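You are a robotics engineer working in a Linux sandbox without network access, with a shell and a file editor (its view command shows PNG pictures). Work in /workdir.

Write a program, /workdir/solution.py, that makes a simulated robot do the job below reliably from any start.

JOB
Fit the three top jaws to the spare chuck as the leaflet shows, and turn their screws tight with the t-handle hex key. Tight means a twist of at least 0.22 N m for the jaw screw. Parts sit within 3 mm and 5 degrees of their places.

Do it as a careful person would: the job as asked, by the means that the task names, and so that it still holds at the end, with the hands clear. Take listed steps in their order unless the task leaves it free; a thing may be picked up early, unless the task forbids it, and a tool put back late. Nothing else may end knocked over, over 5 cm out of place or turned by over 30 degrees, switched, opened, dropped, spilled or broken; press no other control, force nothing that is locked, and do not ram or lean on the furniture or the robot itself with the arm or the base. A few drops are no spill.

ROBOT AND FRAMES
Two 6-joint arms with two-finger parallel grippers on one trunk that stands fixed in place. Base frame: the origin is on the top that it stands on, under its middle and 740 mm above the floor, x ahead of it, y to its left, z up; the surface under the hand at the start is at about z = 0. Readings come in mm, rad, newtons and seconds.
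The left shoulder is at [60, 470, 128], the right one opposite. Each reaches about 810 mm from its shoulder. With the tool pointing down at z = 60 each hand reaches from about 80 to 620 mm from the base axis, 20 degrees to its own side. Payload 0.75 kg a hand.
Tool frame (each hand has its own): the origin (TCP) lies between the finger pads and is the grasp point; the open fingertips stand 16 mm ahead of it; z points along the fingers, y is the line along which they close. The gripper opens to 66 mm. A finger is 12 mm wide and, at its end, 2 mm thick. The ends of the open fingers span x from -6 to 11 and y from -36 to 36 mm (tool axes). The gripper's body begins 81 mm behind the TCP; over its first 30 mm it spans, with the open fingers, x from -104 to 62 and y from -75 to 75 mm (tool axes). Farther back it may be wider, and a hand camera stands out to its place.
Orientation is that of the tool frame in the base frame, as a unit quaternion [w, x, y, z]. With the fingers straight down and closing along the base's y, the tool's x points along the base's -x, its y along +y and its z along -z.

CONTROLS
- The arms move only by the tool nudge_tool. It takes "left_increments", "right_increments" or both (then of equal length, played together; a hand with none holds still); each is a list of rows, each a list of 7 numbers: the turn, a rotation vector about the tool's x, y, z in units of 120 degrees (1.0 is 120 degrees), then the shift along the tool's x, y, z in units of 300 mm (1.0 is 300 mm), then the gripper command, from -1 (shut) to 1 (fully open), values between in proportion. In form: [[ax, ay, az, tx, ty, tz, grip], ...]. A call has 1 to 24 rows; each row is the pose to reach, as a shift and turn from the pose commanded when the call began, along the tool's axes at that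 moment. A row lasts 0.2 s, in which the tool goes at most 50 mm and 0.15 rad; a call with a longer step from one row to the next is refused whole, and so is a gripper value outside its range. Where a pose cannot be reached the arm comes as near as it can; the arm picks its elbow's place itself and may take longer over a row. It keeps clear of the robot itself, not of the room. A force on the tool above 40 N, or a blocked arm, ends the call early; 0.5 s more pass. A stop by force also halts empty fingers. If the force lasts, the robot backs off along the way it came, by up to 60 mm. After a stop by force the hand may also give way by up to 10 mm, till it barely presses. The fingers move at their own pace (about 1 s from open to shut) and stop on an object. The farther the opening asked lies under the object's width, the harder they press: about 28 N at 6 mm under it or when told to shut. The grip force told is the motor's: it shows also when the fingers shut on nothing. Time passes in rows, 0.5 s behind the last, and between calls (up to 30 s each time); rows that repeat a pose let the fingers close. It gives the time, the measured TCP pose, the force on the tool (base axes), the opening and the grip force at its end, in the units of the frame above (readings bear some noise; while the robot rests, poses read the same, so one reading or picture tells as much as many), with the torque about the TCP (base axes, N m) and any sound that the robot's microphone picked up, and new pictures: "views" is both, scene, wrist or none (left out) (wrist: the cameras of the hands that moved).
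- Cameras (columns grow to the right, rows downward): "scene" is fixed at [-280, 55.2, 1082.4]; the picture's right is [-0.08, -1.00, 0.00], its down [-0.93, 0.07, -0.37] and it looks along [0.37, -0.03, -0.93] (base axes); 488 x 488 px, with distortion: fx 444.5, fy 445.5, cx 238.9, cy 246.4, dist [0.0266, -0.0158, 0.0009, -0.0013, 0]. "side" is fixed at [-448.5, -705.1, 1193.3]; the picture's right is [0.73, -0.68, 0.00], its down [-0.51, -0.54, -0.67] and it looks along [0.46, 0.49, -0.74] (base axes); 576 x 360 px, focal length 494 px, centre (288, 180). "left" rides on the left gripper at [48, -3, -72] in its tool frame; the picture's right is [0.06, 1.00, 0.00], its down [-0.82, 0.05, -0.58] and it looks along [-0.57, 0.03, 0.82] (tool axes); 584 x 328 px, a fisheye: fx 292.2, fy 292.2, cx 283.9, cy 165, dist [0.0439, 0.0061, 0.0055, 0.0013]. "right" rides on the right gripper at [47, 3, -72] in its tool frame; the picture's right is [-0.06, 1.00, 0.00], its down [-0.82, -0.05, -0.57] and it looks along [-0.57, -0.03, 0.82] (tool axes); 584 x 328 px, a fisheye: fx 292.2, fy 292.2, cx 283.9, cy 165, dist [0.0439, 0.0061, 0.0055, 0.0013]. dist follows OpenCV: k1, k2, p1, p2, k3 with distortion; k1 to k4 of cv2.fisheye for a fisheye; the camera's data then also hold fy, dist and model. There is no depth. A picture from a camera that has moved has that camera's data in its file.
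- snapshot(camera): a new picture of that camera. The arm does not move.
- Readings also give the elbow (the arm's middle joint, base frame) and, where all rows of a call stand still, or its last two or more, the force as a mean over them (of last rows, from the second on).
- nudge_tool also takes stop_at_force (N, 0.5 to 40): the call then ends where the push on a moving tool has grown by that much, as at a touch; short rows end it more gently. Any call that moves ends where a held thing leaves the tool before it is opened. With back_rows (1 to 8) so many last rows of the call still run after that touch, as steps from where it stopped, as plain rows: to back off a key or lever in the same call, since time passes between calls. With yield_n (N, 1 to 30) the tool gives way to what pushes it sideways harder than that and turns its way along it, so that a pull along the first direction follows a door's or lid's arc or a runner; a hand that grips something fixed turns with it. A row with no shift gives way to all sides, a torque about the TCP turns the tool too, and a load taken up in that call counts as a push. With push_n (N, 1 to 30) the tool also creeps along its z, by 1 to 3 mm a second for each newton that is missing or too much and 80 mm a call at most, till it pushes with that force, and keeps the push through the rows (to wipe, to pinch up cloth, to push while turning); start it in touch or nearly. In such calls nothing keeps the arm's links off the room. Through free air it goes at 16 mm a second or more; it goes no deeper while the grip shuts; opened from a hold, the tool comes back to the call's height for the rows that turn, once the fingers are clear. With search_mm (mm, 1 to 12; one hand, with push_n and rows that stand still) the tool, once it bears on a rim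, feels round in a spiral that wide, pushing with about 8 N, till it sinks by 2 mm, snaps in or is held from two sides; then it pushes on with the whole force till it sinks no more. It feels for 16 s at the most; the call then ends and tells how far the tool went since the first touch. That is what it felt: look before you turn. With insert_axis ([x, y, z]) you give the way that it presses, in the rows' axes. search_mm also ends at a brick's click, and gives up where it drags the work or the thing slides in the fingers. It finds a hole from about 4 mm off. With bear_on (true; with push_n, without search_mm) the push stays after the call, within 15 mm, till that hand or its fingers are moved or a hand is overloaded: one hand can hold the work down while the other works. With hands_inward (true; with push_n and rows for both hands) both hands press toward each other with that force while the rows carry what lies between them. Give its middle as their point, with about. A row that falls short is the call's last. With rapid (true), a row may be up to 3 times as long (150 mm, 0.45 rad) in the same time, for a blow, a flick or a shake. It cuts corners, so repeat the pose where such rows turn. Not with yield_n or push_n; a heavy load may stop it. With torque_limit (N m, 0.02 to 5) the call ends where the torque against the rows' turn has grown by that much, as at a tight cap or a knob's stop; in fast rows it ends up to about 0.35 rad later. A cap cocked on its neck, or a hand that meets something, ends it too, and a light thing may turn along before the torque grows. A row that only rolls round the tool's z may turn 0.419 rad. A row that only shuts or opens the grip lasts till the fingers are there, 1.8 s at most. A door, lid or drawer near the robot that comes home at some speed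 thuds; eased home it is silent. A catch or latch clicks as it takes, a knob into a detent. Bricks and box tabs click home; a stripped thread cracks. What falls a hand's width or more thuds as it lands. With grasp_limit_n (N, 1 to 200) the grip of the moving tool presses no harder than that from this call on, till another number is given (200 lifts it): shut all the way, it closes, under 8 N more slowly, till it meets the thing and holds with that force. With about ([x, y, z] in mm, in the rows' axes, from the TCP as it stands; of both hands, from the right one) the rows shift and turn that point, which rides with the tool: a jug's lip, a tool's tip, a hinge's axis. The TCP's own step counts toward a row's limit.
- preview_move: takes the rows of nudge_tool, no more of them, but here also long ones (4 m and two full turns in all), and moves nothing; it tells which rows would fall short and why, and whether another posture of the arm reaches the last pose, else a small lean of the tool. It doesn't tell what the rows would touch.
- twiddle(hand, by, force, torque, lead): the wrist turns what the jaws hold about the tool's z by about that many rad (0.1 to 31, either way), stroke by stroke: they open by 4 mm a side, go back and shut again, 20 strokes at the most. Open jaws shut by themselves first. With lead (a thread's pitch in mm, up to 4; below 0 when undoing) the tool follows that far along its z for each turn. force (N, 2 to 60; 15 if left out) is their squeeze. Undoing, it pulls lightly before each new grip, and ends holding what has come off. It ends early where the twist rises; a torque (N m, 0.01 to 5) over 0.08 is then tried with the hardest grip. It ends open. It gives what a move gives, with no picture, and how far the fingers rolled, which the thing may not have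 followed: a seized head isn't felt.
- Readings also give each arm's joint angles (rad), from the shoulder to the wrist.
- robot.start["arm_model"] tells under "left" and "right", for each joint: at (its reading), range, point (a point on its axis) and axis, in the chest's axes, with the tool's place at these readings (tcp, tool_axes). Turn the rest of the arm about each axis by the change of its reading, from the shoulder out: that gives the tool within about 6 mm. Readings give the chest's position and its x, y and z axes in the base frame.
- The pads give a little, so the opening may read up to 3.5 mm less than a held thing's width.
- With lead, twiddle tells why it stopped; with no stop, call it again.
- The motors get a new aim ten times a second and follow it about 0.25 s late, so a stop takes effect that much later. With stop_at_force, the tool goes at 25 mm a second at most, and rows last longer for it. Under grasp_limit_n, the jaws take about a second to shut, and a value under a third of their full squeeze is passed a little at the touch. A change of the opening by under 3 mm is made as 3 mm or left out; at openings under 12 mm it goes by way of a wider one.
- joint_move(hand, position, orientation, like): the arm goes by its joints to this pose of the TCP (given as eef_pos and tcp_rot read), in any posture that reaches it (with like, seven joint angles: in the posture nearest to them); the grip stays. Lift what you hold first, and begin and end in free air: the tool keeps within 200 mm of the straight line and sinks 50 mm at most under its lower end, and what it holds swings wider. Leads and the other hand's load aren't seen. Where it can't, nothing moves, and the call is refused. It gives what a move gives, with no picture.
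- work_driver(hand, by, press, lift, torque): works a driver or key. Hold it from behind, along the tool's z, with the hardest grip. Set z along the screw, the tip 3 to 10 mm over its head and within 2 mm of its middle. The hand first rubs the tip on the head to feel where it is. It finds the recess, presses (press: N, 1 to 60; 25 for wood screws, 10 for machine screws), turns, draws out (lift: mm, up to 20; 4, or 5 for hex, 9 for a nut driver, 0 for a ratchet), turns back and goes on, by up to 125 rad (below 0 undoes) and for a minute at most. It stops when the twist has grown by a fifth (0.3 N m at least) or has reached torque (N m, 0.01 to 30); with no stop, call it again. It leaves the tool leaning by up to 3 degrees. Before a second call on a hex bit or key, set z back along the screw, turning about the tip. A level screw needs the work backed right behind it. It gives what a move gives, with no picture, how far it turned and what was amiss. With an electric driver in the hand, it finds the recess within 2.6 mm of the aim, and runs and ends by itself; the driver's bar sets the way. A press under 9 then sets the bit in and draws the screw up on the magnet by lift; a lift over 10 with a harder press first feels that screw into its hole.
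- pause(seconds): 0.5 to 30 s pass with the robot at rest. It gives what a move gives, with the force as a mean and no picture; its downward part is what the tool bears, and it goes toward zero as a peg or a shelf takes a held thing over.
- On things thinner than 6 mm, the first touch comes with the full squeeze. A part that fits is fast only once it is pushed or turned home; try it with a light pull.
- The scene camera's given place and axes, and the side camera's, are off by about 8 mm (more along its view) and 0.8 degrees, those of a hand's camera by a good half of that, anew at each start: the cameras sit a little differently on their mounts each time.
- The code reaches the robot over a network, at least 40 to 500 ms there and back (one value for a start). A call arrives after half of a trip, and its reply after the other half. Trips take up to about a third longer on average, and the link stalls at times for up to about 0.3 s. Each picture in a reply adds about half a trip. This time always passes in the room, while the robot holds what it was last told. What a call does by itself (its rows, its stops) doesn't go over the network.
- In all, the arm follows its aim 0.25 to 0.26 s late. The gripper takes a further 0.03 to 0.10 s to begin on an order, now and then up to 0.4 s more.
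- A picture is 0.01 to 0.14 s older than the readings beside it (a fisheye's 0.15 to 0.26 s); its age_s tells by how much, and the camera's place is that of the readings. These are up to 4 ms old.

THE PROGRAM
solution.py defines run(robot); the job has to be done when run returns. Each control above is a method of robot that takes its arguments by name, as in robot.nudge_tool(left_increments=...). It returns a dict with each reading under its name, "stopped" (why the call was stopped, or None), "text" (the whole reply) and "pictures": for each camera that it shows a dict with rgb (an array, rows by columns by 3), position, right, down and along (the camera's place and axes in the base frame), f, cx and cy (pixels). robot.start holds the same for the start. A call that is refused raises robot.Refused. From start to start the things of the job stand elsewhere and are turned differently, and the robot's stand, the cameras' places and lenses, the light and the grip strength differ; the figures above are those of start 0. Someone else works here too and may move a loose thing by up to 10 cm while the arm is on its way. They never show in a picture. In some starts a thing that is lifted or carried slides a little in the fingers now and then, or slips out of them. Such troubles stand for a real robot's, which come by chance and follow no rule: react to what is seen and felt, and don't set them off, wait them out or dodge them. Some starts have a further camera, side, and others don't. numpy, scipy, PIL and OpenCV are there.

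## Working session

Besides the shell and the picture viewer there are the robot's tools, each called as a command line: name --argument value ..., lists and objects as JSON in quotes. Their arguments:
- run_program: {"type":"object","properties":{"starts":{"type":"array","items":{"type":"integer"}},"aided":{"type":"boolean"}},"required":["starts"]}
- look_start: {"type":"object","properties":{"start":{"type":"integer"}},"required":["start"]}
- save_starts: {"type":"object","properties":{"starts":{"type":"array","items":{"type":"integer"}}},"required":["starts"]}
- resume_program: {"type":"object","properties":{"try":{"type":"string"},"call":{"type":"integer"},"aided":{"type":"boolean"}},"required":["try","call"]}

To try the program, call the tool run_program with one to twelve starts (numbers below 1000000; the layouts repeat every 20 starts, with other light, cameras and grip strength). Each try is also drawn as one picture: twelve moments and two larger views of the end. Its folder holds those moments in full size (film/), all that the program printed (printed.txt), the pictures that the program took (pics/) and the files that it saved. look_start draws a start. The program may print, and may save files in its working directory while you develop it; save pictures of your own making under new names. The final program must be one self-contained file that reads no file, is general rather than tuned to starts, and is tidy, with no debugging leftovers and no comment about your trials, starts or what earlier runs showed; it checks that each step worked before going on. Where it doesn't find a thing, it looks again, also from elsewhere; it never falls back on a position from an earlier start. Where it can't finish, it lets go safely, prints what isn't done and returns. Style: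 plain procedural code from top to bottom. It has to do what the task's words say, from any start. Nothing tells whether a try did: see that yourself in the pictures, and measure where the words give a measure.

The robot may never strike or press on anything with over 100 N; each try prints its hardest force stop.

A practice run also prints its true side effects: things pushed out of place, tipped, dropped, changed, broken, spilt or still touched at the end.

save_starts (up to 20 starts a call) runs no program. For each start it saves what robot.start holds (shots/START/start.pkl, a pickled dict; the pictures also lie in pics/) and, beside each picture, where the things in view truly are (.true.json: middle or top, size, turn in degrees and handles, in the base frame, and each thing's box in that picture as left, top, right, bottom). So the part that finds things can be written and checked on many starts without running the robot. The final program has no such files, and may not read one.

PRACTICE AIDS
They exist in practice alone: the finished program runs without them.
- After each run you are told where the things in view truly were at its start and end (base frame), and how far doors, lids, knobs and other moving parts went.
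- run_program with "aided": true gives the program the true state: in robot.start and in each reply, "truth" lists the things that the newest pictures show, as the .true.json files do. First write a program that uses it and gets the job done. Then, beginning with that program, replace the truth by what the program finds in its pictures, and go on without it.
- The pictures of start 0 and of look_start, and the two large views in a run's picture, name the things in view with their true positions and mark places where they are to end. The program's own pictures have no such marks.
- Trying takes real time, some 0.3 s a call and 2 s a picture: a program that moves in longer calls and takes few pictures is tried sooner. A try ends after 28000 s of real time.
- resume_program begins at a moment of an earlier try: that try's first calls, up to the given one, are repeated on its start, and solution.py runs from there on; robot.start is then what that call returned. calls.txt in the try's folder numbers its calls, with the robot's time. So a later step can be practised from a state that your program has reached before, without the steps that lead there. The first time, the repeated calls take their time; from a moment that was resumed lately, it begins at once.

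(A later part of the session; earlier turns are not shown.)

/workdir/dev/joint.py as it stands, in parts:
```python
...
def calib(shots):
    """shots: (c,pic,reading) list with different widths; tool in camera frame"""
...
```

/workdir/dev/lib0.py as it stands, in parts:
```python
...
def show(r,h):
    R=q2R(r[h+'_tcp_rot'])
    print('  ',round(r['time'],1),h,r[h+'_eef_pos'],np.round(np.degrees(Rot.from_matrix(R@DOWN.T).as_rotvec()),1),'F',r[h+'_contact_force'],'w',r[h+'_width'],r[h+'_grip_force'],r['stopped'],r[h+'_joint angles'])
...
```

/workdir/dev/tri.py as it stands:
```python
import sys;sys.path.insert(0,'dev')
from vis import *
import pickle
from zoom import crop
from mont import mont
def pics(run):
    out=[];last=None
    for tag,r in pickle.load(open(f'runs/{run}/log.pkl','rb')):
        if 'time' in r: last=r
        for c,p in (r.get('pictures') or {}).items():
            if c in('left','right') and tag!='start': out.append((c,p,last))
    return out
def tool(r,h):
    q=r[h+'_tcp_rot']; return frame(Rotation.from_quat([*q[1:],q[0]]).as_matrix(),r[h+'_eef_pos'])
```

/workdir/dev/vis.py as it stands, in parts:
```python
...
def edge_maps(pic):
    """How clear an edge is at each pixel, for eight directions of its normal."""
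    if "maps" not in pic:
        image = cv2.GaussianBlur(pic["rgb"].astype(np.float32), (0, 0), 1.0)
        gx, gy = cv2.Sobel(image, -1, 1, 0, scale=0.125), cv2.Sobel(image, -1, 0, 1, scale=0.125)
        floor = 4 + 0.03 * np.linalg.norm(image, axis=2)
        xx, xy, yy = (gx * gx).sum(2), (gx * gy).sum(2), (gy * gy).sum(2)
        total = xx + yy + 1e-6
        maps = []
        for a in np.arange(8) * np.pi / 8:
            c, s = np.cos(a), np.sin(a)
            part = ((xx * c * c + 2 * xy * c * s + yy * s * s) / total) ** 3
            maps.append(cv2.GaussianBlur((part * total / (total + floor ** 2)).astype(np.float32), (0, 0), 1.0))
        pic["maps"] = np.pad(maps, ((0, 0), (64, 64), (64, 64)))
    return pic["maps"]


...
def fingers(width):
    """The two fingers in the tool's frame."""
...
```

```bash
mkdir -p /workdir/src && cd /workdir/src && cat > 1_geometry.py <<'EOF'
"""Fits the three top jaws to the chuck: T-nuts, jaws, screws, then the hex key.

Lengths are in mm and poses are 4 x 4 matrices. Things are found by laying edge models over the
pictures of the hand cameras.
"""
import cv2
import numpy as np
from scipy.optimize import least_squares
from scipy.spatial import ConvexHull
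from scipy.spatial.transform import Rotation


class Failed(Exception):
    """A step that could not be done."""


# ------------------------------------------------------------------ poses

def frame(R=np.eye(3), p=(0, 0, 0)):
    T = np.eye(4)
    T[:3, :3], T[:3, 3] = R, p
    return T


def shift(x=0, y=0, z=0):
    return frame(p=(x, y, z))


def turn(axis, degrees):
    c, s = np.cos(np.radians(degrees)), np.sin(np.radians(degrees))
    i, j = {"x": (1, 2), "y": (2, 0), "z": (0, 1)}[axis]
    T = np.eye(4)
    T[i, i], T[i, j], T[j, i], T[j, j] = c, -s, s, c
    return T


def inv(T):
    return frame(T[:3, :3].T, -T[:3, :3].T @ T[:3, 3])


def apply(T, points):
    return np.asarray(points, float) @ T[:3, :3].T + T[:3, 3]


def exp(v):
    """The pose of a rotation vector (rad) and a shift."""
    return frame(Rotation.from_rotvec(v[:3]).as_matrix(), v[3:])


def log(T):
    return np.r_[Rotation.from_matrix(T[:3, :3]).as_rotvec(), T[:3, 3]]


def unit(v):
    return v / (np.linalg.norm(v, axis=-1, keepdims=True) + 1e-12)


def yaw_of(T):
    return np.degrees(np.arctan2(T[1, 0], T[0, 0]))


def lean_of(T):
    return np.degrees(np.arccos(np.clip(T[2, 2], -1, 1)))


def level(T):
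    """The same place and heading, standing upright."""
    return shift(*T[:3, 3]) @ turn("z", yaw_of(T))


def apart(A, B):
    return np.linalg.norm(A[:2, 3] - B[:2, 3])


def down(tilt=0):
    """A tool that points down, with its camera toward +x and its body leaning that way by tilt degrees."""
    return turn("y", tilt) @ turn("x", 180)


# ------------------------------------------------------------------ shapes
# A shape is a list of convex solids (rows of bounding planes) and of edge samples (point, direction).

def hull(points):
    return np.unique(np.round(ConvexHull(np.array(points, float)).equations, 6), axis=0)


def prism(outline, z0, z1):
    return hull([(x, y, z) for x, y in outline for z in (z0, z1)])


def box(x0, x1, y0, y1, z0, z1):
    return prism([(x0, y0), (x1, y0), (x1, y1), (x0, y1)], z0, z1)


def drum(radius, z0, z1):
    return prism(ring(radius, 0, 20)[:, :2], z0, z1)


def line(a, b, count):
    a, b = np.array(a, float), np.array(b, float)
    s = (np.arange(count)[:, None] + 1) / (count + 1)
    return np.hstack([a + s * (b - a), np.tile(unit(b - a), (count, 1))])


def ring(radius, z, count, x=0, y=0, first=0, last=360):
    a = np.radians(first + (np.arange(count) + 0.5) * (last - first) / count)
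    c, s, o = np.cos(a), np.sin(a), np.zeros(count)
    return np.column_stack([x + radius * c, y + radius * s, o + z, -s, c, o])


def both_sides(edges):
    return edges + [e * [1, -1, 1, 1, -1, 1] for e in edges]


def shape(solids, edges):
    return {"solids": list(solids), "edges": np.vstack(edges)}


def placed(model, T):
    e = model["edges"]
    return shape([s @ inv(T) for s in model["solids"]], [np.hstack([apply(T, e[:, :3]), e[:, 3:] @ T[:3, :3].T])])


def joined(*models):
    return shape([s for m in models for s in m["solids"]], [m["edges"] for m in models])


def hidden(points, eye, solids, grow=-0.05):
    """Which points have one of the solids between them and the eye."""
    out = np.zeros(len(points), bool)
    for planes in solids:
        start = points @ planes[:, :3].T + planes[:, 3] - grow
        rate = (eye - points) @ planes[:, :3].T
        t = -start / np.where(np.abs(rate) < 1e-9, 1e-9, rate)
        out |= np.where(rate < 0, t, 0).max(1).clip(0) < np.where(rate > -1e-9, t, 1).min(1).clip(None, 1)
    return out


def gap(points, solids):
    """About the least distance between the points and the solids."""
    return min([(points @ s[:, :3].T + s[:, 3]).max(1).min() for s in solids], default=np.inf)


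EOF
cat > 2_models.py <<'EOF'
def finger_shape(width):
    """The two fingers in the tool's frame."""
    h = width / 2
    tip = [(8.3, h - 0.1, 13.8), (-1.5, h - 0.1, 13.7), (8.3, h + 2, 13.8), (-1.5, h + 2, 13.7)]
    blade = tip + [(x, h + y, -40) for x in (19, -21.3) for y in (4, 25.2)]
    root = [(x, h + y, z) for x, z in ((20, -30), (29, -41), (29, -66), (-27, -66), (-21, -33)) for y in (3, 27)]
    edges = [line(tip[0], tip[1], 6), line(tip[2], (18.95, h + 25.24, -40), 40)[:30],
             line(tip[1], (-21.27, h + 5.37, -40), 40)[:36]]
    return shape([hull(np.array(p) * [1, side, 1]) for p in (blade, root) for side in (1, -1)], both_sides(edges))


def chuck_shape():
    """Origin: on the axis, level with the tops of the master jaws. One of them lies along +x."""
    w, neck, foot, inner, end, mouth = 15, 6.5, 9.2, 24.1, 53.8, 82.9
    face, lip, floor, bottom = -7.8, -7.3, -15.4, -21.8
    sector = [(20, 15.2), *ring(80.5, 0, 14, first=7.3, last=112.7)[:, :2], (3.2, 24.9)]
    solids = [box(inner, end, -w, w, bottom, 0), box(end, mouth, -w, w, bottom, floor),
              box(36.3, 43.8, -w, w, -1, 2.7), prism(sector, -60, face)]
    for side in (1, -1):
        solids += [box(end, mouth, side * neck, side * w, lip, 0), box(end, mouth, side * foot, side * w, floor, -7)]
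    edges = both_sides([
        line((inner, w, 0), (36.3, w, 0), 4), line((43.8, w, 0), (mouth, w, 0), 18),
        line((36.3, w, 2.7), (43.8, w, 2.7), 3), line((inner, w + 0.1, face), (77, w + 0.1, face), 22),
        line((end, neck, 0), (mouth, neck, 0), 14), line((mouth, neck, 0), (mouth, w, 0), 4),
        line((mouth, w, bottom), (mouth, w, 0), 9), line((mouth, neck, lip), (mouth, neck, 0), 3),
        line((mouth, foot, lip), (mouth, foot, floor), 3)])
    for x, y, z, count in ((inner, w, 0, 10), (end, neck, 0, 6), (mouth, w, bottom, 12), (mouth, foot, floor, 8),
                           (36.3, w, 2.7, 8), (43.8, w, 2.7, 8)):
        edges.append(line((x, -y, z), (x, y, z), count))
    edges += [ring(8.6, face, 24, 30, 51.96), ring(80.55, face, 40, first=13, last=107),
              ring(82.25, face - 2.3, 40, first=13, last=107), ring(23, face, 6, first=43, last=77)]
    chuck = joined(*[placed(shape(solids, edges), turn("z", a)) for a in (0, 120, 240)])
    return shape(chuck["solids"] + [drum(82, -80, -22)], [chuck["edges"]])


def nut_shape():
    """Origin: the middle of the underside."""
    half, foot, neck, shoulder, top = 15, 8.3, 5.75, 7, 18.3
    edges = [line((-half, y, z), (half, y, z), 14)
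             for y, z in ((neck, top), (neck, shoulder), (foot, shoulder), (foot, 0))]
    for x in (-half, half):
        edges += [line((x, neck, shoulder), (x, neck, top), 5), line((x, foot, 0), (x, foot, shoulder), 3),
                  line((x, neck, shoulder), (x, foot, shoulder), 1), line((x, 0, top), (x, neck, top), 4),
                  line((x, 0, 0), (x, foot, 0), 5)]
    solids = [box(-half, half, -foot, foot, 0, shoulder), box(-half, half, -neck, neck, 0, top)]
    return shape(solids, both_sides(edges) + [ring(4.72, top, 20)])


def jaw_shape():
    """Origin: the middle of the underside. The nose points to -x."""
    nose, corner, step, back, w, tip, low, high = -31.5, -21.6, -5.85, 31.5, 14.9, 4.9, 27.8, 39.8
    outline = [(nose, -tip), (corner, -w), (step, -w), (step, w), (corner, w), (nose, tip)]
    edges = [line(*e) for e in (
        ((nose, tip, high), (corner, w, high), 7), ((corner, w, high), (step, w, high), 8),
        ((step, 0, high), (step, w, high), 6), ((nose, 0, high), (nose, tip, high), 3),
        ((step, w, low), (back, w, low), 16), ((back, 0, low), (back, w, low), 7),
        ((step, 0, low), (step, w, low), 5), ((step, w, low), (step, w, high), 4),
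        ((back, w, 0), (back, w, low), 8), ((corner, w, 0), (corner, w, high), 8),
        ((nose, tip, 0), (nose, tip, high), 8), ((-9, w, 0), (back, w, 0), 8),
        ((nose, tip, 0), (corner, w, 0), 4), ((nose, 0, 0), (nose, tip, 0), 2), ((back, 6.5, 0), (back, w, 0), 3),
        ((-17.9, w, 3.3), (-9, w, 3.3), 4), ((back, 0, 3.3), (back, 6.5, 3.3), 3))]
    solids = [prism(outline, 0, high), box(step - 1, back, -w, w, 0, low)]
    return shape(solids, both_sides(edges) + [ring(9.2, low, 24, 15.1)])


CHUCK, NUT, JAW = chuck_shape(), nut_shape(), jaw_shape()
CHUCK_HEIGHT = 79.0
MOUTH = 82.9
NUT_SEAT = shift(68.8, 0, -15.4) @ turn("z", 180)
JAW_SEAT = shift(53.6, 0, 0)


EOF
cat > 3_vision.py <<'EOF'
# ------------------------------------------------------------------ pictures
# A view is a hand camera's picture together with the arm's state when it was taken.

def project(view, P):
    """Pixels of points that are given in the fisheye camera's frame."""
    k = view["dist"]
    r = np.hypot(P[..., 0], P[..., 1]) + 1e-9
    a = np.arctan2(r, P[..., 2])
    b = a * a
    s = a * (1 + b * (k[0] + b * (k[1] + b * (k[2] + b * k[3])))) / r
    return np.stack([view["f"] * P[..., 0] * s + view["cx"], view["fy"] * P[..., 1] * s + view["cy"]], -1)


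def rays(view, pixels):
    """Unit rays through the pixels, in the camera's frame."""
    K = np.array([[view["f"], 0, view["cx"]], [0, view["fy"], view["cy"]], [0, 0, 1.0]])
    xy = cv2.fisheye.undistortPoints(np.asarray(pixels, float).reshape(-1, 1, 2), K, np.asarray(view["dist"], float))
    return unit(np.column_stack([xy.reshape(-1, 2), np.ones(len(xy))]))


def sample(image, pixels):
    xy = np.asarray(pixels, np.float32)
    out = cv2.remap(image, xy.reshape(len(xy), -1, 2), None, cv2.INTER_LINEAR, borderMode=cv2.BORDER_REPLICATE)
    return out.reshape(xy.shape[:-1] + image.shape[2:])


def in_sight(view, P):
    """Which points of the camera's frame show in the picture, clear of the fingers and what they hold."""
    rows, columns = view["rgb"].shape[:2]
    uv = project(view, P)
    ok = (P[:, 2] > 5) & (uv > 3).all(1) & (uv < [columns - 4, rows - 4]).all(1)
    ok[ok] = ~hidden(P[ok], np.zeros(3), view["blocked"], 0.6)
    return ok


def visible_edges(view, model, T):
    """Index, pixel and normal of the edge samples that show. T: the model in the camera's frame."""
    e = model["edges"]
    P = apply(T, e[:, :3])
    uv = project(view, P)
    along = project(view, P + 0.2 * e[:, 3:] @ T[:3, :3].T) - uv
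    i = np.flatnonzero(in_sight(view, P) & (np.linalg.norm(along, axis=1) * P[:, 2] > 0.05 * view["f"]))
    i = i[~hidden(e[i, :3], inv(T)[:3, 3], model["solids"])]
    return i, uv[i], unit(along[i]) @ [[0, 1], [-1, 0]]


def find_steps(view, uv, normal, reach):
    """The offset along each normal to the likeliest step in colour, and how clear that step is."""
    s = np.arange(-np.ceil(reach) - 1, np.ceil(reach) + 1.1, 0.5)
    tangent = normal @ [[0, 1], [-1, 0]]
    grid = (uv[:, None, None] + s[None, :, None, None] * normal[:, None, None]
            + np.arange(-2, 3)[None, None, :, None] * tangent[:, None, None])
    profile = sample(view["smooth"], grid).mean(2)
    slope = np.linalg.norm(profile[:, 2:] - profile[:, :-2], axis=2)
    left, mid, right = slope[:, :-2], slope[:, 1:-1], slope[:, 2:]
    clear = np.clip(mid / (7 + 0.07 * np.linalg.norm(profile[:, 2:-2], axis=2)), 0, 4)
    score = np.where((mid >= left) & (mid > right), np.sqrt(clear), 0) * np.exp(-(s[2:-2] / reach) ** 2)
    r, k = np.arange(len(uv)), score.argmax(1)
    bend = np.minimum(left[r, k] - 2 * mid[r, k] + right[r, k], -1e-6)
    offset = s[2:-2][k] + 0.25 * np.clip((left[r, k] - right[r, k]) / bend, -1, 1)
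    return offset, np.where(score[r, k] > 0, np.clip(clear[r, k] - 0.25, 0, 1), 0)


def crowded(uv, normal):
    """Which samples have another edge running close beside them."""
    d = uv[None] - uv[:, None]
    across = np.abs((d * normal[:, None]).sum(2))
    near = ((d * d).sum(2) < 36) & (across > 0.7) & (across < 3)
    return (near & (np.abs(normal @ normal.T) > 0.9)).any(1)


def fit(view, model, T, prior, spread, reaches=(5, 4, 3, 2, 2)):
    """Draws the model's edges onto the picture's. Poses are in the camera's frame.

    spread: how far the model may lie from the prior, in degrees and mm of its own axes.
    Gives the pose, the share of the visible edges that were found, and the pose's information matrix.
    """
    pull = np.diag(1 / np.r_[np.radians(spread[:3]), spread[3:]] ** 2)
    nudges = [exp(d) for d in np.eye(6) * 1e-4]
    for reach in reaches:
        i, uv, normal = visible_edges(view, model, T)
        if len(i) < 12:
            return T, 0.0, pull
        offset, clear = find_steps(view, uv, normal, reach)
        weight = clear * np.where(crowded(uv, normal), 0.2, 1)
        target, P = uv + offset[:, None] * normal, model["edges"][i, :3]
        for _ in range(3):
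            now = project(view, apply(T, P))
            error = ((target - now) * normal).sum(1)
            J = np.column_stack([((project(view, apply(T @ d, P)) - now) * normal).sum(1) / 1e-4 for d in nudges])
            w = weight / (1 + (error / (0.3 * reach)) ** 2) ** 2
            H = J.T @ (w[:, None] * J) + pull
            T = T @ exp(np.linalg.solve(H, J.T @ (w * error) + pull @ log(inv(T) @ prior)))
    return T, float(np.sum(np.minimum(2 * clear, 1) * (np.abs(error) < 1.0)) / (len(i) + 5)), H


def edge_maps(image, border):
    """How clear an edge is at each pixel, for eight directions of its normal."""
    image = cv2.GaussianBlur(image, (0, 0), 0.8)
    gx, gy = cv2.Sobel(image, -1, 1, 0, scale=0.125), cv2.Sobel(image, -1, 0, 1, scale=0.125)
    floor = 4 + 0.03 * np.linalg.norm(image, axis=2)
    xx, xy, yy = (gx * gx).sum(2), (gx * gy).sum(2), (gy * gy).sum(2)
    total = xx + yy + 1e-6
    maps = []
    for a in np.arange(8) * np.pi / 8:
        c, s = np.cos(a), np.sin(a)
        part = ((xx * c * c + 2 * xy * c * s + yy * s * s) / total) ** 3
        maps.append(cv2.GaussianBlur((part * total / (total + floor ** 2)).astype(np.float32), (0, 0), 1.0))
    return np.pad(maps, ((0, 0), (border, border), (border, border)))


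def direction_index(normal):
    return np.round(np.arctan2(normal[:, 1], normal[:, 0]) * 8 / np.pi).astype(int) % 8


def slide(view, model, poses, pixels):
    """Of the poses, each slid over the picture by up to so many pixels, the ones that lie best on edges."""
    if "maps" not in view:
        view["maps"] = edge_maps(view["smooth"], 64)
    found = []
    for T in poses:
        i, uv, normal = visible_edges(view, model, T)
        if len(i) < 12:
            continue
        total = sum(view["maps"][d, v - pixels:v + pixels + 1, u - pixels:u + pixels + 1]
                    for d, (u, v) in zip(direction_index(normal), np.round(uv).astype(int) + 64)) / (len(i) + 10)
        v, u = np.unravel_index(total.argmax(), total.shape)
        a, b = rays(view, [uv.mean(0), uv.mean(0) + [u - pixels, v - pixels]])
        distance = np.linalg.norm(apply(T, model["edges"][i, :3]).mean(0))
        found.append((total[v, u], frame(p=(b - a) * distance) @ T))
    return [T for _, T in sorted(found, key=lambda item: -item[0])[:2]]


def locate(view, model, guess, spread, pixels=0, variants=(np.eye(4),)):
    """Finds a model near a guess of its pose in the base frame. Gives what fit gives, in the base frame."""
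    prior = inv(view["camera"]) @ guess
    starts = [prior @ V for V in variants]
    if pixels:
        starts = slide(view, model, starts, pixels)
    fits = [fit(view, model, T, prior, spread) for T in starts or [prior]]
    T, share, H = max(fits, key=lambda item: item[1])
    return view["camera"] @ T, share, H


def find_rings(view, z, radius, count, cell=1.0):
    """The places on the level z that look most like a circle of this radius."""
    eye = view["camera"][:3, 3]
    reach = 1.5 * (eye[2] - z)
    cell = max(cell, reach / 300)
    x, y = np.meshgrid(np.arange(-reach, reach, cell) + eye[0], np.arange(-reach, reach, cell) + eye[1])
    P = apply(inv(view["camera"]), np.stack([x, y, np.full_like(x, z)], -1))
    coarse = P[::3, ::3]
    seen = in_sight(view, coarse.reshape(-1, 3)).reshape(coarse.shape[:2]).astype(np.uint8)
    seen = cv2.resize(cv2.erode(seen, np.ones((3, 3))), x.shape[::-1], interpolation=cv2.INTER_NEAREST)
    border = int(radius / cell) + 2
    maps = edge_maps(sample(view["smooth"], project(view, P)), border) * np.pad(seen, border)
    points = ring(radius / cell, 0, 32)[:, :2]
    total = sum(maps[d, v:v + len(x), u:u + len(x)]
                for d, (u, v) in zip(direction_index(points), np.round(points).astype(int) + border)) / 32
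    total = total.astype(np.float32)
    peaks = np.argwhere((total == cv2.dilate(total, np.ones((2 * border + 1,) * 2))) & (total > 0.1))
    return [np.array([x[v, u], y[v, u], z]) for v, u in sorted(peaks, key=lambda p: -total[p[0], p[1]])[:count]]


def colour_at(view, T, points):
    """The median colour at points of a thing whose pose is T, or None if they are hidden."""
    P = apply(inv(view["camera"]) @ T, points)
    P = P[in_sight(view, P)]
    return np.median(sample(view["smooth"], project(view, P)), axis=0) if len(P) else None


EOF
cat > 4_arms.py <<'EOF'
# ------------------------------------------------------------------ arms
# The joints sag and stick, so each is commanded beyond its goal by a lead. Their readings are off by
# constant offsets, which are found from pictures of the chuck.

SHOULDER = {"left": np.array([60.0, 470, 128]), "right": np.array([60.0, -470, 128])}
UPPER_ARM, FOREARM, HAND = np.hypot(300, 59.55), 300.0, 199.8
CRANK = np.degrees(np.arctan2(59.55, 300))
JOINT_LOW = np.array([-170, -100, CRANK + 12, -170, 15, -170])
JOINT_HIGH = np.array([170, 67, 172, 170, 122, 170])
ARMS = {}


def forward(hand, q):
    """The tool's pose at these joint angles (degrees)."""
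    return (shift(*SHOULDER[hand]) @ turn("z", q[0]) @ turn("y", q[1]) @ shift(59.55, 0, 300) @ turn("y", q[2])
            @ shift(z=FOREARM) @ turn("z", q[3]) @ turn("y", q[4]) @ turn("z", q[5]) @ shift(z=HAND))


def joints(hand, T):
    w = T[:3, 3] - T[:3, 2] * HAND - SHOULDER[hand]
    bend = np.arccos(np.clip((w @ w - UPPER_ARM ** 2 - FOREARM ** 2) / (2 * UPPER_ARM * FOREARM), -1, 1))
    pitch = (np.arctan2(np.hypot(w[0], w[1]), w[2])
             - np.arctan2(FOREARM * np.sin(bend), UPPER_ARM + FOREARM * np.cos(bend)))
    q = np.degrees([np.arctan2(w[1], w[0]), pitch, bend]) + [0, -CRANK, CRANK]
    M = (turn("z", q[0]) @ turn("y", q[1] + q[2])).T @ T
    wrist = [np.arctan2(M[1, 2], M[0, 2]), np.arccos(np.clip(M[2, 2], -1, 1)), np.arctan2(M[2, 1], -M[2, 0])]
    return np.r_[q, np.degrees(wrist)]


def reachable(hand, T):
    q = joints(hand, T) - ARMS[hand]["offset"]
    return bool((q > JOINT_LOW).all() and (q < JOINT_HIGH).all())


def pose(hand):
    """Where the tool truly is."""
    return forward(hand, ARMS[hand]["q"] + ARMS[hand]["offset"])


def note(reply):
    for hand, arm in ARMS.items():
        w, *xyz = reply[hand + "_tcp_rot"]
        arm["q"] = joints(hand, frame(Rotation.from_quat([*xyz, w]).as_matrix(), reply[hand + "_eef_pos"]))
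        arm["width"] = reply[hand + "_width"]
    return reply


def start_arms(robot):
    for hand in SHOULDER:
        ARMS[hand] = {"offset": np.zeros(6), "bias": np.zeros(6), "side": np.zeros(6), "opening": 66.0,
                      "mount": None, "load": None}
    note(robot.start)
    for hand, arm in ARMS.items():
        arm["aim"] = forward(hand, arm["q"])


def lead(q, side):
    """How far a command has to lie from the joints' angles to move each to the given side (-1 to 1)."""
    out = UPPER_ARM * np.sin(np.radians(q[1] + CRANK)) + FOREARM * np.sin(np.radians(q[1] + q[2]))
    sag = np.array([0, 0.0034 * (75 - out), -0.37, 0, 0, 0])
    return sag + side * np.array([0.13, 0.2 + 0.002 * out, 0.42, 0.14, 0.18, 0.16])


def row(hand, T):
    v = log(inv(ARMS[hand]["aim"]) @ T)
    return [float(x) for x in (*v[:3] / np.radians(120), *v[3:] / 300, ARMS[hand]["opening"] / 33 - 1)]


def send(robot, hand, aims, **options):
    """Plays commanded poses, with rows put in between where a step is long."""
    arm, steps = ARMS[hand], [ARMS[hand]["aim"]]
    for T in aims:
        last = steps[-1]
        v = log(inv(last) @ T)
        count = int(max(np.linalg.norm(v[:3]) / 0.14, np.linalg.norm(v[3:]) / 45)) + 1
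        steps += [last @ exp(v * (k + 1) / count) for k in range(count)]
    for k in range(1, len(steps), 24):
        part = steps[k:k + 24]
        reply = note(robot.nudge_tool(**{hand + "_increments": [row(hand, T) for T in part]}, **options))
        arm["aim"] = part[-1]
        if reply["stopped"]:
            arm["aim"] = forward(hand, arm["q"])
            break
    return reply


def follow(robot, hand, path, free=True, **options):
    """Leads the arm through true joint angles. In free air it learns from how far it ends off."""
    arm, aims = ARMS[hand], []
    last = arm["q"]
    for q in np.array(path) - arm["offset"]:
        arm["side"] = np.clip(arm["side"] + np.clip((q - last) / 0.08, -2, 2), -1, 1)
        if not aims:
            aims.append(forward(hand, last + arm["bias"] + lead(last, arm["side"])))
        aims.append(forward(hand, q + arm["bias"] + lead(q, arm["side"])))
        last = q
    reply = send(robot, hand, aims, **options)
    if free and not reply["stopped"]:
        arm["bias"] += 0.6 * np.clip(last - arm["q"], -2, 2)
    return reply


def swing(robot, hand, T):
    """A long move through free air, straight in the joints."""
    a, b = joints(hand, pose(hand)), joints(hand, T)
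    count = int(np.max(np.abs(b - a) / [4, 4, 4, 6, 6, 7])) + 2
    return follow(robot, hand, [a + (b - a) * s for s in np.r_[np.arange(1, count) / (count - 0.5), 1]])


def glide(robot, hand, T, step=8.0, **options):
    """A straight move of so many mm a row."""
    start = pose(hand)
    v = log(inv(start) @ T)
    count = int(max(np.linalg.norm(v[3:]), np.linalg.norm(v[:3]) * 200) / step) + 1
    return follow(robot, hand, [joints(hand, start @ exp(v * (k + 1) / count)) for k in range(count)], **options)


def settle(robot, hand, T, tolerance=1.0, point=(0, 0, 14), tries=6):
    """Glides again and again till a point of the tool is near enough to where the pose T puts it."""
    for _ in range(tries):
        miss = apply(pose(hand), point) - apply(T, point)
        if np.linalg.norm(miss) < tolerance and np.linalg.norm(log(inv(pose(hand)) @ T)[:3]) < 0.02:
            return True
        glide(robot, hand, T)
    return np.linalg.norm(apply(pose(hand), point) - apply(T, point)) < tolerance


def set_fingers(robot, hand, opening):
    ARMS[hand]["opening"] = float(opening)
    send(robot, hand, [ARMS[hand]["aim"]] * 2)
    return ARMS[hand]["width"]


def look(robot, hand):
    arm = ARMS[hand]
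    note(robot.pause(seconds=0.5))
    view = dict(robot.snapshot(camera=hand)["pictures"][hand], hand=hand, q=arm["q"], width=arm["width"], blocked=[])
    view["smooth"] = cv2.GaussianBlur(view["rgb"].astype(np.float32), (0, 0), 0.6)
    if arm["mount"] is not None:
        view["tool"] = pose(hand)
        view["camera"] = view["tool"] @ arm["mount"]
        view["blocked"] = placed(finger_shape(arm["width"]), inv(arm["mount"]))["solids"]
    return view


EOF
cat > 5_survey.py <<'EOF'
# ------------------------------------------------------------------ finding things

REST = {"left": shift(200, 300, 230) @ turn("z", 120) @ down(), "right": shift(200, -330, 230) @ turn("z", -120) @ down()}
ON_TABLE = (0.6, 0.6, 180, 40, 40, 3)


def hover(x, y, z, heading, tilt=0):
    return shift(x, y, z) @ turn("z", heading) @ down(tilt)


def clear_leaflet(robot):
    """Takes both hands up and back from where they start, then to their own sides."""
    for hand, side in (("right", -1), ("left", 1)):
        T = pose(hand)
        glide(robot, hand, shift(-20, 30 * side, max(0, 290 - T[2, 3])) @ T, step=20)
        glide(robot, hand, shift(min(0, 220 - pose(hand)[0, 3]), 40 * side, 0) @ pose(hand), step=30)
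        swing(robot, hand, REST[hand])


def calibrate_mount(robot, hand):
    """Finds how the camera sits on the hand from the outline of the fingers."""
    for attempt in range(4):
        views = []
        for opening in (26, 66):
            set_fingers(robot, hand, opening)
            views.append(look(robot, hand))
        view = views[-1]
        axes = Rotation.from_matrix(np.column_stack([view["right"], view["down"], view["along"]])).as_matrix()
        told = inv(frame(axes, view["position"])) @ forward(hand, view["q"])
        outlines = [shape([], [finger_shape(v["width"])["edges"]]) for v in views]
        T = slide(view, outlines[-1], [told @ shift(z=z) for z in range(-12, 13, 3)], 32)[0]
        shares = []
        for k in (1, 0, 1, 0):
            T, share, _ = fit(views[k], outlines[k], T, told, (0.3, 0.3, 0.3, 6, 6, 6))
            shares.append(share)
        if min(shares[2:]) > 0.8:
            ARMS[hand]["mount"] = inv(T)
            return
        swing(robot, hand, REST[hand] @ shift(-15 * attempt, 0, 20) @ turn("z", 25 * (attempt + 1)))
    raise Failed(f"the {hand} camera does not show its fingers")


def search_chuck(view):
    for centre in find_rings(view, CHUCK_HEIGHT - 8, 81, 3, cell=4):
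        T, share, H = locate(view, CHUCK, shift(*centre[:2], CHUCK_HEIGHT), (5, 5, 180, 50, 50, 15), 20,
                             [turn("z", a) @ shift(z=z) for a in range(-60, 60, 5) for z in (-8, 8)])
        T, share, H = locate(view, CHUCK, T, (5, 5, 10, 20, 20, 15))
        if share > 0.6:
            return T, H
    return None


def calibrate_arms(robot):
    """Looks at the chuck from several sides with each hand. Gives its pose and sets the joints' offsets."""
    sightings = []
    for hand, side in (("left", 1), ("right", -1)):
        for x, y in ((170, 40), (170, 140), (220, 40), (120, 100), (170, -20)):
            swing(robot, hand, hover(x, y * side, 225, 180 - 25 * side, -5))
            view = look(robot, hand)
            found = search_chuck(view)
            if found:
                break
        else:
            raise Failed("the chuck was not found")
        chuck = found[0]
        sightings.append((hand, view["q"], inv(view["tool"]) @ chuck, found[1]))
        for heading, tilt, back in ((90, 0, 0), (90, 30, -30), (10, 10, 0)):
            T = shift(*chuck[:2, 3], 175) @ turn("z", heading * side) @ shift(-back) @ down(tilt)
            while not reachable(hand, T):
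                T = shift(y=10 * side) @ T
            swing(robot, hand, T)
            view = look(robot, hand)
            T, share, H = locate(view, CHUCK, chuck, (3, 3, 5, 20, 20, 15), 40,
                                 [turn("z", a) @ shift(z=z) for a in (-3, 0, 3) for z in (-6, 0, 6)])
            if share > 0.6:
                sightings.append((hand, view["q"], inv(view["tool"]) @ T, H))
        swing(robot, hand, shift(z=50) @ pose(hand))
        swing(robot, hand, REST[hand])

    def unpack(x):
        return shift(x[0], x[1], CHUCK_HEIGHT) @ turn("z", x[2]), {"left": x[3:9], "right": x[9:]}

    def misfit(x):
        chuck, offsets = unpack(x)
        out = [x[3:] / np.tile([1.0, 0.7, 0.8, 2.0, 2.0, 1.5], 2)]
        for hand, q, seen, H in sightings:
            T = forward(hand, q + offsets[hand]) @ seen
            T = T @ turn("z", 120 * np.round((x[2] - yaw_of(T)) / 120))
            noise = np.linalg.inv(H) + np.diag([0.003] * 3 + [0.6] * 3) ** 2
            out.append(np.linalg.solve(np.linalg.cholesky(noise), log(inv(T) @ chuck)))
        return np.concatenate(out)

    chuck, offsets = unpack(least_squares(misfit, np.r_[chuck[:2, 3], yaw_of(chuck), np.zeros(12)], loss="soft_l1").x)
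    for hand, offset in offsets.items():
        ARMS[hand]["offset"] = offset
    return chuck


def search_parts(view, kind):
    """The nuts or jaws that stand on the table in this view, found by their holes."""
    model, hole, radius, turns = {"nut": (NUT, (0, 0, 18.3), 4.7, 180), "jaw": (JAW, (15.1, 0, 27.8), 9.2, 360)}[kind]
    parts = []
    for centre in find_rings(view, hole[2], radius, 10):
        T, share, _ = locate(view, model, shift(*centre[:2]), ON_TABLE, 3,
                             [turn("z", a) @ shift(-hole[0]) for a in range(0, turns, 10)])
        shown = in_sight(view, apply(inv(view["camera"]) @ T, model["edges"][:, :3])).mean()
        parts.append((T, share, shown))
    return parts


EOF
cat > /workdir/dev/t.py <<'EOF'
import sys,pickle,json,time,glob;sys.path.insert(0,'dev')
for f in sorted(glob.glob('src/[1-5]*.py')): exec(open(f).read())
from joint import pics,tool,calib,mont
np.set_printoptions(linewidth=200,suppress=True,precision=2)
for n in (0,5,14,2):
    P=pics(f'007_start{n}'); th=json.load(open(f'shots/{n}/pics/000_scene.true.json'))['things']
    M=calib([x for x in P[:4] if x[0]=='left'])[0]@shift(2.1)
    for c,p,r in [P[0]]+P[4:7]:
        v=dict(p); v['smooth']=cv2.GaussianBlur(v['rgb'].astype(np.float32),(0,0),.6); v['camera']=tool(r,c)@inv(M); v['blocked']=placed(finger_shape(r[c+'_width']),M)['solids']
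        for kind,name in (('nut','t-nut'),('jaw','top jaw')):
            t0=time.time(); out=[]
            for T,s,sh in search_parts(v,kind):
                d=min(np.hypot(*(T[:2,3]-t['centre'][:2])) for t in th if t['name']==name)
                top=colour_at(v,T,[(x,y,18.3) for x in(-12,-9,9,12) for y in (-3,0,3)] if kind=='nut' else [(x,y,39.8) for x in(-22,-17,-12) for y in (-8,0,8)])
                if d<22 or s>.4: out.append(f"{'*' if d<22 else ''}{s:.2f}/{sh:.1f}{np.round(top).astype(int) if top is not None else ''}")
            print(n,kind,round(time.time()-t0,1),' '.join(out))
EOF
cd /workdir && python3 dev/t.py
```

```text
0 nut 0.6 *0.48/1.0[170 151 100] *0.34/1.0[124  97  75]
0 jaw 0.8 *0.85/0.6 *0.82/1.0[225 224 230] *0.84/1.0[185 186 195] 0.40/0.5
0 nut 0.6 0.47/1.0[171 172 179] *0.43/1.0[161 142  96] *0.34/1.0[119  94  72] *0.31/1.0[112  90  66]
0 jaw 0.7 *0.76/0.9[196 198 208] *0.78/1.0[171 173 182] *0.81/0.8[203 202 209] *0.41/0.8[145 145 151]
0 nut 0.6 0.43/1.0[165 165 174] *0.70/1.0[175 154 105] *0.56/1.0[190 169 117] *0.29/1.0[127 104  72] *0.37/1.0[179 160 111] *0.17/1.0[133 110  79] *0.35/1.0[147 119  88]
0 jaw 0.8 *0.70/1.0[203 204 214] *0.70/1.0[162 162 169] *0.74/0.9[225 227 233] *0.24/0.9[146 128 119]
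0 nut 0.6 *0.77/1.0[168 148 100] *0.30/1.0[128 104  73] *0.32/1.0[102  80  60] *0.33/1.0[138 114  80] *0.38/1.0[115  94  65]
0 jaw 0.8 *0.93/1.0[192 195 204] *0.71/0.8[169 169 176] *0.77/1.0[157 157 164] *0.32/1.0[156 160 169]
5 nut 0.6 0.40/1.0[234 234 230] *0.76/1.0[249 235 181] *0.18/1.0[225 187 131] *0.42/1.0[250 236 170]
5 jaw 0.8 *0.82/1.0[254 254 251] *0.88/1.0[253 254 252] 0.43/0.7
5 nut 0.6 0.44/1.0[209 211 205] 0.54/1.0[206 206 202] 0.49/1.0[192 160 104]
5 jaw 0.9 *0.90/1.0[237 238 234] *0.74/0.9[222 222 218] *0.88/1.0[218 218 213]
5 nut 0.6 *0.86/1.0[217 192 120] *0.67/1.0[191 167 103] *0.40/1.0[137 110  68] *0.43/1.0[161 132  86] *0.21/1.0[162 125  86] *0.44/1.0[161 123  84]
5 jaw 0.8 *0.79/1.0[236 237 231] *0.81/1.0[237 238 230] *0.85/1.0[240 241 237] *0.16/1.0[151 150 145] *0.01/1.0[196 155 106]
5 nut 0.6 0.50/1.0[253 253 253] 0.55/1.0[222 223 217] 0.41/1.0[208 202 186]
5 jaw 0.8 *0.86/0.6 *0.84/1.0[254 254 254] *0.83/1.0[232 232 224] *0.21/1.0[165 129  92]
14 nut 0.6 0.48/1.0[195 195 191] 0.40/1.0[188 184 176] 0.42/1.0[250 250 250] 0.49/1.0[203 191 166] 0.42/1.0[191 173 158] 0.40/1.0[254 253 233]
14 jaw 0.8 *0.85/1.0[255 255 254] *0.68/1.0[255 255 255] *0.84/1.0[201 200 195] 0.47/0.9[111 105  92] 0.47/0.4
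14 nut 0.6 0.48/1.0[189 190 185] *0.86/1.0[225 198 126] *0.51/1.0[98 73 36] *0.41/1.0[187 156 101]
14 jaw 0.8 *0.79/1.0[248 248 242] *0.81/1.0[194 193 188]
14 nut 0.6 *0.82/1.0[168 147  90] *0.45/1.0[101  75  37] *0.45/1.0[95 71 35]
14 jaw 0.7 *0.83/1.0[220 221 216] *0.72/0.6[255 254 251] *0.22/0.8[196 177 155]
14 nut 0.6 0.43/1.0[203 204 199]
14 jaw 0.8 *0.74/1.0[250 250 244] *0.79/1.0[240 239 234] *0.79/0.4 *0.20/1.0[247 247 242] *0.21/1.0[167 166 162] *0.17/1.0[180 181 176]
2 nut 0.6 0.42/1.0[175 175 173] *0.77/1.0[218 191 124] *0.87/0.9[195 170 107] 0.40/0.9[48 45 42]
2 jaw 0.7 *0.78/0.9[206 205 202] *0.76/1.0[207 205 202] 0.45/0.5 0.43/0.5
2 nut 0.6 0.40/1.0[168 168 167] *0.87/1.0[205 180 116] *0.73/1.0[224 199 129] *0.39/1.0[139 114  78] *0.41/1.0[135 107  68] *0.38/1.0[126 100  67]
2 jaw 0.8 *0.74/0.9[190 189 187]
2 nut 0.6 *0.77/1.0[201 177 114] *0.75/1.0[204 180 114] *0.83/1.0[182 159  99] *0.37/1.0[154 120  86] *0.49/1.0[122  97  63] 0.48/0.9[186 185 181]
2 jaw 0.7 *0.66/0.8[191 190 187]
2 nut 0.6 0.41/1.0[177 176 174]
2 jaw 0.8 *0.82/1.0[174 172 167] *0.96/1.0[188 188 186] *0.24/1.0[162 161 159] *0.10/1.0[97 97 97]
```

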